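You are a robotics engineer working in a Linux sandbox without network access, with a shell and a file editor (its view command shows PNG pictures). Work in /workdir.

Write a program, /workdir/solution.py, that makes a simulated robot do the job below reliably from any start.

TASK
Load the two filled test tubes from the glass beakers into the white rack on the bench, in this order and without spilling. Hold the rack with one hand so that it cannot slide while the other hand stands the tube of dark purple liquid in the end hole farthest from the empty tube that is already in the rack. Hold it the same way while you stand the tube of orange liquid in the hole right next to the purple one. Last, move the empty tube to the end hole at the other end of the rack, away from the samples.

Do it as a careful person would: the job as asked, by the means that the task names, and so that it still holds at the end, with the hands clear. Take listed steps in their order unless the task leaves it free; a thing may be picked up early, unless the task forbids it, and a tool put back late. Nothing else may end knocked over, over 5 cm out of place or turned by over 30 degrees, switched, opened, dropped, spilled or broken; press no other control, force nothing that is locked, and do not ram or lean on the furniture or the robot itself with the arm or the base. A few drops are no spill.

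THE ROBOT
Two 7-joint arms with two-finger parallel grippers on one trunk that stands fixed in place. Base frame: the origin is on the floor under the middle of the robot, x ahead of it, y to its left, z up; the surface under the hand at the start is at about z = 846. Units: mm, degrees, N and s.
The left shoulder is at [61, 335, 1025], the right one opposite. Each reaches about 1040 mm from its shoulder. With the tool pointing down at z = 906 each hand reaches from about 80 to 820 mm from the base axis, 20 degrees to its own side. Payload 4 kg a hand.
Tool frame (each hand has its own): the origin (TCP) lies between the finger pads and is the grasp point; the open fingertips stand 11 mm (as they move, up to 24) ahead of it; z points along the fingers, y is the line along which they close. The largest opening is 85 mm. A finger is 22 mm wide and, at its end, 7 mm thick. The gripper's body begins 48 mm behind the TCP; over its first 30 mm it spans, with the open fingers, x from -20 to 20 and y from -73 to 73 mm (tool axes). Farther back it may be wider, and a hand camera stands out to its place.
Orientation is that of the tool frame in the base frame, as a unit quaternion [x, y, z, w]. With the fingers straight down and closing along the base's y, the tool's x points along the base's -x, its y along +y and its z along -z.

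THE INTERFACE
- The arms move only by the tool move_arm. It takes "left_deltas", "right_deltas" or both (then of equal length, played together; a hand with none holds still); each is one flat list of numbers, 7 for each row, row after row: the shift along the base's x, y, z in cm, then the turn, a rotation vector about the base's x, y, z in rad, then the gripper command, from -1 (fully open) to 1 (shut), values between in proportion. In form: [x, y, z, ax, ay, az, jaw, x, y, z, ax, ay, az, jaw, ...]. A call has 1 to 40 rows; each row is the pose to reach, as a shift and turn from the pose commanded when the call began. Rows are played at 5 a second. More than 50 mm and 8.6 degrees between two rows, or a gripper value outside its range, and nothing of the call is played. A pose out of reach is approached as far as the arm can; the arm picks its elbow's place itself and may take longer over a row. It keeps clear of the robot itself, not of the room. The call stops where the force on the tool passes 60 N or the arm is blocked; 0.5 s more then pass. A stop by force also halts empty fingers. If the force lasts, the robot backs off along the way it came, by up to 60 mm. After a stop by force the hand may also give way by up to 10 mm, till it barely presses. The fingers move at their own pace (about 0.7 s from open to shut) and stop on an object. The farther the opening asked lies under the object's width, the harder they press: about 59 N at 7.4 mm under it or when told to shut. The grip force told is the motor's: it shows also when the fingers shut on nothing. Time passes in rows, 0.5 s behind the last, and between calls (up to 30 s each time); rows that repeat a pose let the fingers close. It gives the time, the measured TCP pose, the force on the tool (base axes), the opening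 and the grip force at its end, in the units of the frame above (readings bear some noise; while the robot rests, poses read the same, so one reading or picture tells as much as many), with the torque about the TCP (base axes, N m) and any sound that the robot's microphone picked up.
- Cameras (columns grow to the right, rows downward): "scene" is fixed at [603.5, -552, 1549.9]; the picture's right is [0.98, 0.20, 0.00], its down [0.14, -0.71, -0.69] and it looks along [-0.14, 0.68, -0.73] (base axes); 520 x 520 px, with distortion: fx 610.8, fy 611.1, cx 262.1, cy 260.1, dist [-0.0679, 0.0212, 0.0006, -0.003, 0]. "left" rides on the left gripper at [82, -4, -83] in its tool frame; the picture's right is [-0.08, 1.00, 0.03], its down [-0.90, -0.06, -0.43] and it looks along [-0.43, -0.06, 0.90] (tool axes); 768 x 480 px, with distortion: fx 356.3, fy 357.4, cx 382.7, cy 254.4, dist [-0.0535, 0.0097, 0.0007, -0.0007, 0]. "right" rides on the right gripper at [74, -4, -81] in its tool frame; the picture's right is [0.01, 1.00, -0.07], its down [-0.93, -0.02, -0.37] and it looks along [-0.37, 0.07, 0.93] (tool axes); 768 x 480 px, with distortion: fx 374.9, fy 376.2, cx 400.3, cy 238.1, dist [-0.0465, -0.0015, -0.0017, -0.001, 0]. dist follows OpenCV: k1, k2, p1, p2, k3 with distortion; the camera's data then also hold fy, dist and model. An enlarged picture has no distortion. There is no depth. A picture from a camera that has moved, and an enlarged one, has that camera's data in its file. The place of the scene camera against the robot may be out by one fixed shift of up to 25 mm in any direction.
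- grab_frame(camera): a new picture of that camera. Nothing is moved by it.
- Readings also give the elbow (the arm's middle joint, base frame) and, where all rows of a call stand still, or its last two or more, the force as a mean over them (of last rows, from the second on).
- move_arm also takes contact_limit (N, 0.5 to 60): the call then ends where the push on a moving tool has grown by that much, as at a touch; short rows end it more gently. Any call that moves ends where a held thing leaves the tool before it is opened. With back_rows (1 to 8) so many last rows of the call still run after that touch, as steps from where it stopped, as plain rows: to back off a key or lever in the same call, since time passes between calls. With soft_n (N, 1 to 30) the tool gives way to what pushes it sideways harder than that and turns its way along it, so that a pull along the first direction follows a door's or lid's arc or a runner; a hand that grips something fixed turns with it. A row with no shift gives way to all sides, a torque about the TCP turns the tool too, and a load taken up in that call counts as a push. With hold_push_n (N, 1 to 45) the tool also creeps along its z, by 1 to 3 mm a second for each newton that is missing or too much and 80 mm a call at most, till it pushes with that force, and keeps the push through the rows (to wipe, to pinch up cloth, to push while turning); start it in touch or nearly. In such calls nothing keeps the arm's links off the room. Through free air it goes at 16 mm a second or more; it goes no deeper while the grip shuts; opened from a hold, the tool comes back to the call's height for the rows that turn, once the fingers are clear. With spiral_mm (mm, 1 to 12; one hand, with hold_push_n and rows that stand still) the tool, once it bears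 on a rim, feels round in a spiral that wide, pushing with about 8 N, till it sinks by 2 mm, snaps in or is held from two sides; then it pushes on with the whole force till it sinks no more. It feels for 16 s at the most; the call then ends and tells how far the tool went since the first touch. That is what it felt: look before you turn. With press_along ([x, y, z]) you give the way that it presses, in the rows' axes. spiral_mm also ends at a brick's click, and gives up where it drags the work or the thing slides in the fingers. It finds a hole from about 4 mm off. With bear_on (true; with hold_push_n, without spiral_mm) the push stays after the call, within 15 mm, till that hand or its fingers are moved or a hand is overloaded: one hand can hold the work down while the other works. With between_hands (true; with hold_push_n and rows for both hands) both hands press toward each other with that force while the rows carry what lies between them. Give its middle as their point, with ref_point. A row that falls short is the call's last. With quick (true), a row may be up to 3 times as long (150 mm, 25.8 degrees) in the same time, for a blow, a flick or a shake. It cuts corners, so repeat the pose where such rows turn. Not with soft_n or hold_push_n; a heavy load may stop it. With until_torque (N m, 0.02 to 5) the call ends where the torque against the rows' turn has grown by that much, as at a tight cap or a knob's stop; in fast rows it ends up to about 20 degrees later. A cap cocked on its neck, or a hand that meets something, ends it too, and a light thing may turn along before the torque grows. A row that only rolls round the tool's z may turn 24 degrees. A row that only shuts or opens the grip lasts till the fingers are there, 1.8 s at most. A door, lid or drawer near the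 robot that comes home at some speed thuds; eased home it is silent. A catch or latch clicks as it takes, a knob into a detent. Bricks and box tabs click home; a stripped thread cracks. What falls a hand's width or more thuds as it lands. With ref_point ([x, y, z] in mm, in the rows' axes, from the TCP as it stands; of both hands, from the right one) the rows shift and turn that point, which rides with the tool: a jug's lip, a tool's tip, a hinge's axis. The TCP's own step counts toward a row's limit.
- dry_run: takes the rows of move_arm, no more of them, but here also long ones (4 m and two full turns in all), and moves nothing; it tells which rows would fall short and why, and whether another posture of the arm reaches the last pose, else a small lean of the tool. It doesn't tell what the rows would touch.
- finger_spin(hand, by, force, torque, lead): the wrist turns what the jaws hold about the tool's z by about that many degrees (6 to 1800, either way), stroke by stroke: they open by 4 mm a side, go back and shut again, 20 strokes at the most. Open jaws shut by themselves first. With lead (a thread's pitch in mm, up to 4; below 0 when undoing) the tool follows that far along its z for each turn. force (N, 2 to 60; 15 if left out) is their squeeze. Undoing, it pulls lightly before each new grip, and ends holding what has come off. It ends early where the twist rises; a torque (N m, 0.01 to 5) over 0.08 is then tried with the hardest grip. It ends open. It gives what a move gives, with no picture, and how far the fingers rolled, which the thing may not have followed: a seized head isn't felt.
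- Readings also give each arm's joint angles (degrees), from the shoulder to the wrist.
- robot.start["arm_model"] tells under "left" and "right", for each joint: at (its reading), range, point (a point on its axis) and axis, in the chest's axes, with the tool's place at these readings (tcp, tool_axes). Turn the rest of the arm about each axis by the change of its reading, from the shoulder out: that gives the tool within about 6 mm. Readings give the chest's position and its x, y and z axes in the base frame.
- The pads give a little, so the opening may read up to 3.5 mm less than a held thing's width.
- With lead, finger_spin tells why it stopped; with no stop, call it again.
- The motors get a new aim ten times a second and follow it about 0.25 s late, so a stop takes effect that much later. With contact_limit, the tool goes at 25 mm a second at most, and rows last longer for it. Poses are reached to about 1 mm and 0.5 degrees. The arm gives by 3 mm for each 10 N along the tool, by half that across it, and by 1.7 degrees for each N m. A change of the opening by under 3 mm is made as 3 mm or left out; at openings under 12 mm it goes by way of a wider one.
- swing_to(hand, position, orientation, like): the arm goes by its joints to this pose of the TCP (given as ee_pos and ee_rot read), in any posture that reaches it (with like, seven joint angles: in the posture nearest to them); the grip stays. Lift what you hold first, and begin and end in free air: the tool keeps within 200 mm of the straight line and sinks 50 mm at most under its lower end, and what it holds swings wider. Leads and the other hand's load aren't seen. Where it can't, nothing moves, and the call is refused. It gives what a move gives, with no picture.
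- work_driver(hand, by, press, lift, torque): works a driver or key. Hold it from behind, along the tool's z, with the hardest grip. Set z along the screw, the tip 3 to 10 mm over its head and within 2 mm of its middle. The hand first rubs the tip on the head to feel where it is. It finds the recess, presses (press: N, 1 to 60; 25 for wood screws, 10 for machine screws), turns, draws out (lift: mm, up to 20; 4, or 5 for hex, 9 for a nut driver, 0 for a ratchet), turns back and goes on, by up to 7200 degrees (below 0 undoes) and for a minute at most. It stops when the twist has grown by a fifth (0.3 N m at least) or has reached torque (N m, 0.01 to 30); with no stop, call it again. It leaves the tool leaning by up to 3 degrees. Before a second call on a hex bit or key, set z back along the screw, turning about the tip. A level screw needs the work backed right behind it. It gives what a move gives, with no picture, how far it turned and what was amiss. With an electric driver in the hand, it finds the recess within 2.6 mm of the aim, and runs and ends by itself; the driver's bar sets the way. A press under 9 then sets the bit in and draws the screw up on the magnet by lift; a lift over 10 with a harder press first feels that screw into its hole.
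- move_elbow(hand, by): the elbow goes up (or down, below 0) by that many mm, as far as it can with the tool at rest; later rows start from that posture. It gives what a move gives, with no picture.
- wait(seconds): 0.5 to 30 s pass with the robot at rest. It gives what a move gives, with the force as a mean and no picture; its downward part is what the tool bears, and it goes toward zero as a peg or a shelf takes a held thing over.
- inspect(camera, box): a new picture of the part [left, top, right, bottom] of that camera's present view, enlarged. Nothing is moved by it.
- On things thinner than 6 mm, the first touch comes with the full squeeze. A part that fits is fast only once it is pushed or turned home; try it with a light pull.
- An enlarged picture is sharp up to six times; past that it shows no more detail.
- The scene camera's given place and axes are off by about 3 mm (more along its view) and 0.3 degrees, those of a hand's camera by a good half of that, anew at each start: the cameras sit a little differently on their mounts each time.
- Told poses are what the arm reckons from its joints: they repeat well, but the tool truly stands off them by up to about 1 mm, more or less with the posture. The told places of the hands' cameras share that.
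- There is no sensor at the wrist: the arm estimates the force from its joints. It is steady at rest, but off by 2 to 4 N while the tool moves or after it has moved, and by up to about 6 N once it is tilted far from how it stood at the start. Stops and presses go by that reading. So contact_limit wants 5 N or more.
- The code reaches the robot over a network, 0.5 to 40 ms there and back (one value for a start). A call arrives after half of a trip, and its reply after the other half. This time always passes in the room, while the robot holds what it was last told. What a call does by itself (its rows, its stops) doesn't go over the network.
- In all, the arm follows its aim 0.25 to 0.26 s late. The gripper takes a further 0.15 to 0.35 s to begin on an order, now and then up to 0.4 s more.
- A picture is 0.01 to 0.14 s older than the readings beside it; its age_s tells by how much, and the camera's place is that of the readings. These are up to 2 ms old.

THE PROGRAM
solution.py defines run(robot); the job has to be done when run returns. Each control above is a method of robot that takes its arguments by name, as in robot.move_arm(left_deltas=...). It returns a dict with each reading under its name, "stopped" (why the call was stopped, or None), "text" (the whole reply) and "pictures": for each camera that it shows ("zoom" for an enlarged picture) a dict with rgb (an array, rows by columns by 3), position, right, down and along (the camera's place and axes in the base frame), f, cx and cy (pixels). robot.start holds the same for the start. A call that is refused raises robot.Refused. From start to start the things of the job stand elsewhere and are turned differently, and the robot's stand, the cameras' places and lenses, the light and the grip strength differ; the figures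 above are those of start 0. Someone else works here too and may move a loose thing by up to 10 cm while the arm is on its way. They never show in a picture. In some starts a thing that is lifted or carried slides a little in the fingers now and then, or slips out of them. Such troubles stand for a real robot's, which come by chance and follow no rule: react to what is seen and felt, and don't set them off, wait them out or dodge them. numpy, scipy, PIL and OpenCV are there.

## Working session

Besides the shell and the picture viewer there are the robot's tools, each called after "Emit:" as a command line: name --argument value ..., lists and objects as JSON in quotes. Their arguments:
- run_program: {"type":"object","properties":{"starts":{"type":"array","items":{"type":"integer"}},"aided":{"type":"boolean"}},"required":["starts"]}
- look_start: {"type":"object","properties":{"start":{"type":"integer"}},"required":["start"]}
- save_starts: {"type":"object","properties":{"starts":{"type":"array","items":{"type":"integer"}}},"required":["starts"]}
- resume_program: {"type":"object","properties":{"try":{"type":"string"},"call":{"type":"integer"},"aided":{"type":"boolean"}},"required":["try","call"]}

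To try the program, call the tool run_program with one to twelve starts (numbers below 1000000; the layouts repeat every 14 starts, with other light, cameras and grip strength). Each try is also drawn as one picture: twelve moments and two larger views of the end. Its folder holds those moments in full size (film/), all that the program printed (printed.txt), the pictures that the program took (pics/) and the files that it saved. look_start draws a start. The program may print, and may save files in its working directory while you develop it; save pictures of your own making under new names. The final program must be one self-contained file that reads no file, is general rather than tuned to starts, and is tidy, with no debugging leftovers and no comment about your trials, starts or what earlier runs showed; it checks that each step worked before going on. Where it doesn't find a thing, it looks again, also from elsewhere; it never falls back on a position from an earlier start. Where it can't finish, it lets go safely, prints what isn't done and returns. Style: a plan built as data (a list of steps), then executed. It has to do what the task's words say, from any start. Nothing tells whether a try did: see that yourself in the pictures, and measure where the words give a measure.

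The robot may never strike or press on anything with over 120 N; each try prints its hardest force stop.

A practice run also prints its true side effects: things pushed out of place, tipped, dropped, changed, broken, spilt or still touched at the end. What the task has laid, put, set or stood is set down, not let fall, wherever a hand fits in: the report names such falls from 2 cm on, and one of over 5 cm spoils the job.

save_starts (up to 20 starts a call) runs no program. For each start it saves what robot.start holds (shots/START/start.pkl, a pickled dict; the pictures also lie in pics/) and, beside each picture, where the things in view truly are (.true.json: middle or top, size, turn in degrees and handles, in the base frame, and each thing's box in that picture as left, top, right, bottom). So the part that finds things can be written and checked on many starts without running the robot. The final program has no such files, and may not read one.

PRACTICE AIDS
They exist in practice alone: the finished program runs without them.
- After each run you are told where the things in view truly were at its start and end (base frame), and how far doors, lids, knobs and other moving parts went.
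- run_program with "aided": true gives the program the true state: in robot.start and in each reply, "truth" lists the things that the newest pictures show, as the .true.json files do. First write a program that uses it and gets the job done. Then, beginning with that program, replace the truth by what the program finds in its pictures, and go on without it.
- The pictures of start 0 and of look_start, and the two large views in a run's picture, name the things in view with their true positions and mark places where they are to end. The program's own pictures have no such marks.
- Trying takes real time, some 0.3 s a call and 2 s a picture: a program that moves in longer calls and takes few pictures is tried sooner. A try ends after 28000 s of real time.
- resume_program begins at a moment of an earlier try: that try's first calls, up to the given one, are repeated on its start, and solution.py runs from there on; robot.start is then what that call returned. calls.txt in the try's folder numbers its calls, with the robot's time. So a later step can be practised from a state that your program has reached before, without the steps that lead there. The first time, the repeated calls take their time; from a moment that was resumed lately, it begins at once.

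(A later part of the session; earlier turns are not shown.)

View /workdir/runs/015_start41/film.png

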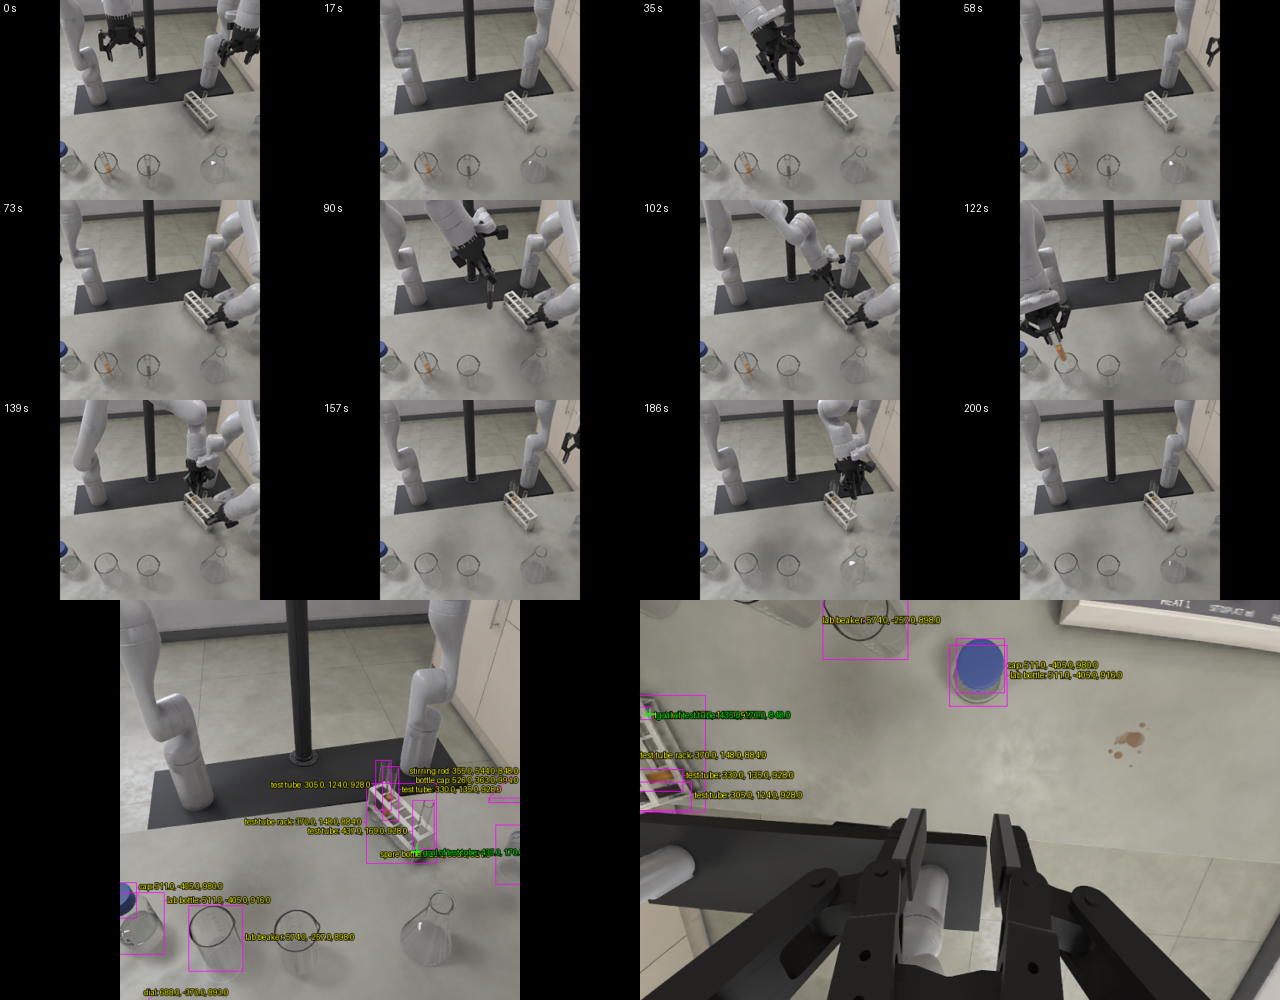

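```bash
cd /workdir && for d in runs/014_* runs/015_*; do echo "== $d: $(cat $d/printed.txt | tr '\n' '|')"; done; ls runs/015_start41 runs/015_start41/film; ls runs/015_start41/pics | tail -8
```

```text
== runs/014_start32: The rack is loaded.|
== runs/014_start33: The rack is loaded.|
== runs/014_start34: The rack is loaded.|
== runs/014_start35: The rack is loaded.|
== runs/014_start36: The rack is loaded.|
== runs/014_start37: The rack is loaded.|
== runs/014_start38: The rack is loaded.|
== runs/015_start39: The rack is loaded.|
== runs/015_start40: The rack is loaded.|
== runs/015_start41: The rack is loaded.|
== runs/015_start42: The rack is loaded.|
== runs/015_start43: The rack is loaded.|
== runs/015_start44: The rack is loaded.|
== runs/015_start45: The rack is loaded.|
runs/015_start41:
calls.txt
film
film.png
pics
printed.txt
solution.py

runs/015_start41/film:
00_0s.png
01_17s.png
02_35s.png
03_58s.png
04_73s.png
05_90s.png
06_102s.png
07_122s.png
08_139s.png
09_157s.png
10_186s.png
11_200s.png
113_left.json
113_left.png
123_left.json
123_left.png
129_left.json
129_left.png
137_left.json
137_left.png
```

```bash
cd /workdir && ls runs/015_start41/pics | grep png | tr '\n' ' '; python3 - <<'E'
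from PIL import Image, ImageDraw
import glob
fs=sorted(glob.glob('runs/015_start41/pics/*.png'))[:6]
W=Image.new('RGB',(1536,800))
for i,f in enumerate(fs):
    im=Image.open(f).convert('RGB'); im.thumbnail((512,400))
    ImageDraw.Draw(im).text((4,4),f.split('/')[-1],fill=(255,255,0))
    W.paste(im,((i%3)*512,(i//3)*400))
W.save('/tmp/stain41.png')
print(Image.open('runs/015_start41/film/11_200s.png').size)
E
```

```text
000_left.png 000_right.png 000_scene.png 007_left.png 008_right.png 010_left.png 011_right.png 014_left.png 015_right.png 017_left.png 018_right.png 020_left.png 021_right.png 024_left.png 025_right.png 027_left.png 028_right.png 030_left.png 031_right.png 034_left.png 035_right.png 044_left.png 047_left.png 056_right.png 067_right.png 074_right.png 078_right.png 094_right.png 100_right.png 113_left.png 123_left.png 129_left.png 137_left.png (640, 400)
```

View /tmp/stain41.png

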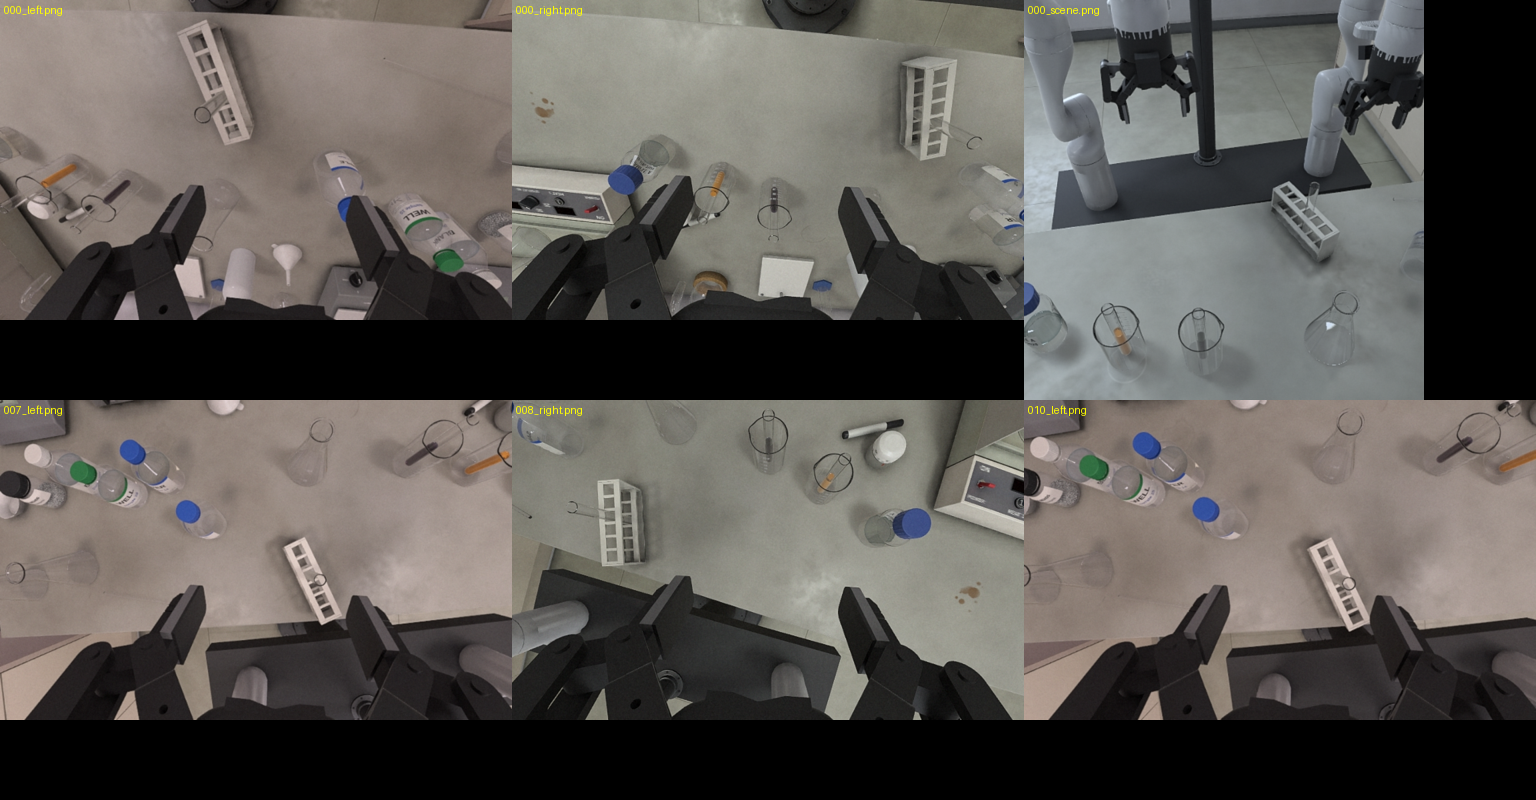

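```bash
cd /workdir && python3 - <<'E'
from PIL import Image, ImageDraw
import glob
ds=sorted(glob.glob('runs/014_*')+glob.glob('runs/015_*'))
W=Image.new('RGB',(4*480,4*300))
for i,d in enumerate(ds):
    f=sorted(glob.glob(d+'/pics/*.png'))[-1]
    im=Image.open(f).convert('RGB').resize((480,300),Image.LANCZOS)
    ImageDraw.Draw(im).text((4,4),d.split('/')[-1]+' '+f.split('/')[-1],fill=(255,255,0))
    W.paste(im,((i%4)*480,(i//4)*300))
W.save('/tmp/ends.png')
E
```

```text
(no output)
```

View /tmp/ends.png

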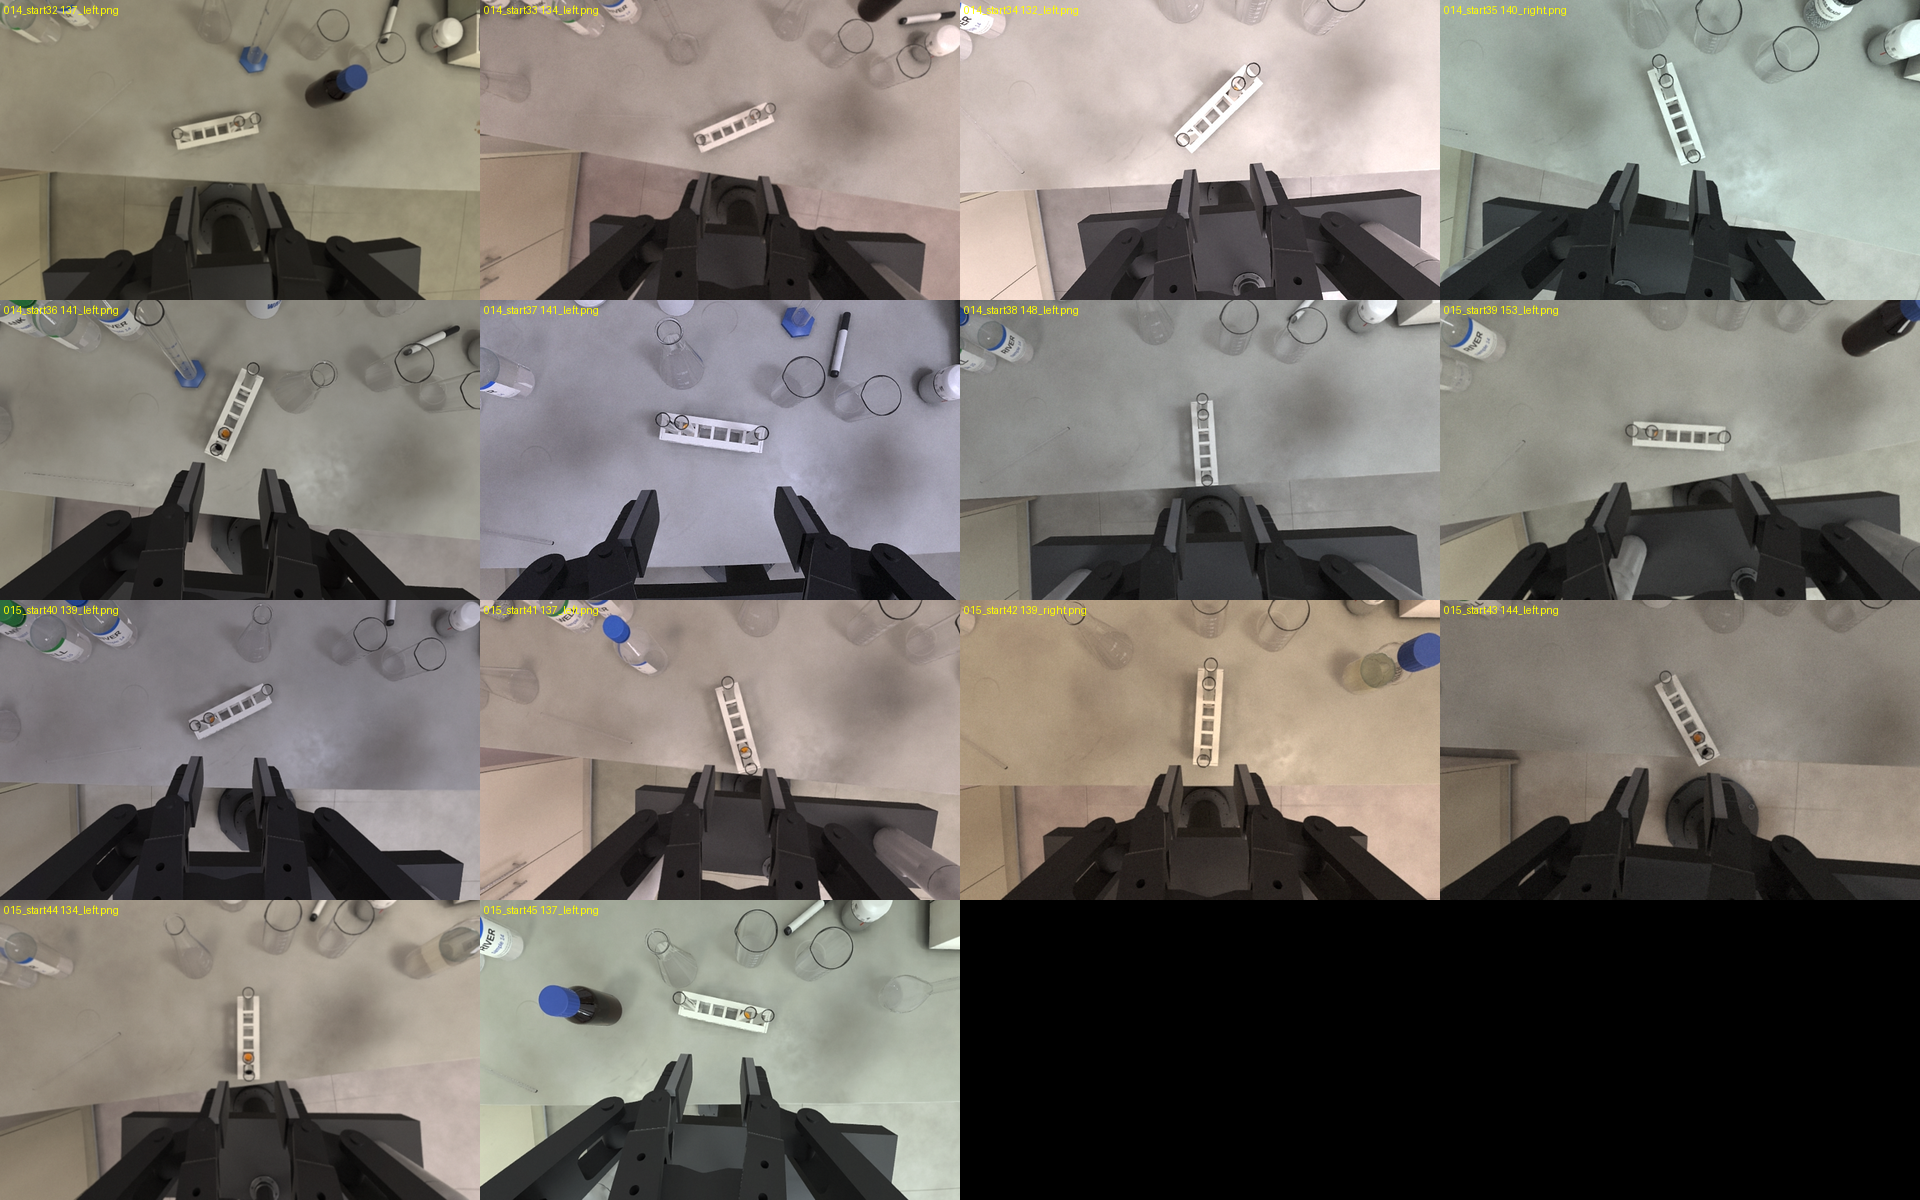

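```bash
cd /workdir && python3 - <<'E'
from PIL import Image, ImageDraw
import glob
ds=[glob.glob('runs/01[45]_start%d'%s)[0] for s in (32,33,35,38,42)]
W=Image.new('RGB',(5*380,4*380))
for i,d in enumerate(ds):
    fs=sorted(glob.glob(d+'/film/*.png'))
    for j,k in enumerate((6,7,8,11)):
        im=Image.open(fs[k]).convert('RGB').crop((220,120,480,380)).resize((380,380),Image.LANCZOS)
        ImageDraw.Draw(im).text((4,4),d.split('/')[-1]+' '+fs[k].split('/')[-1],fill=(255,255,0))
        W.paste(im,(i*380,j*380))
W.save('/tmp/ends2.png')
E
```

```text
(no output)
```

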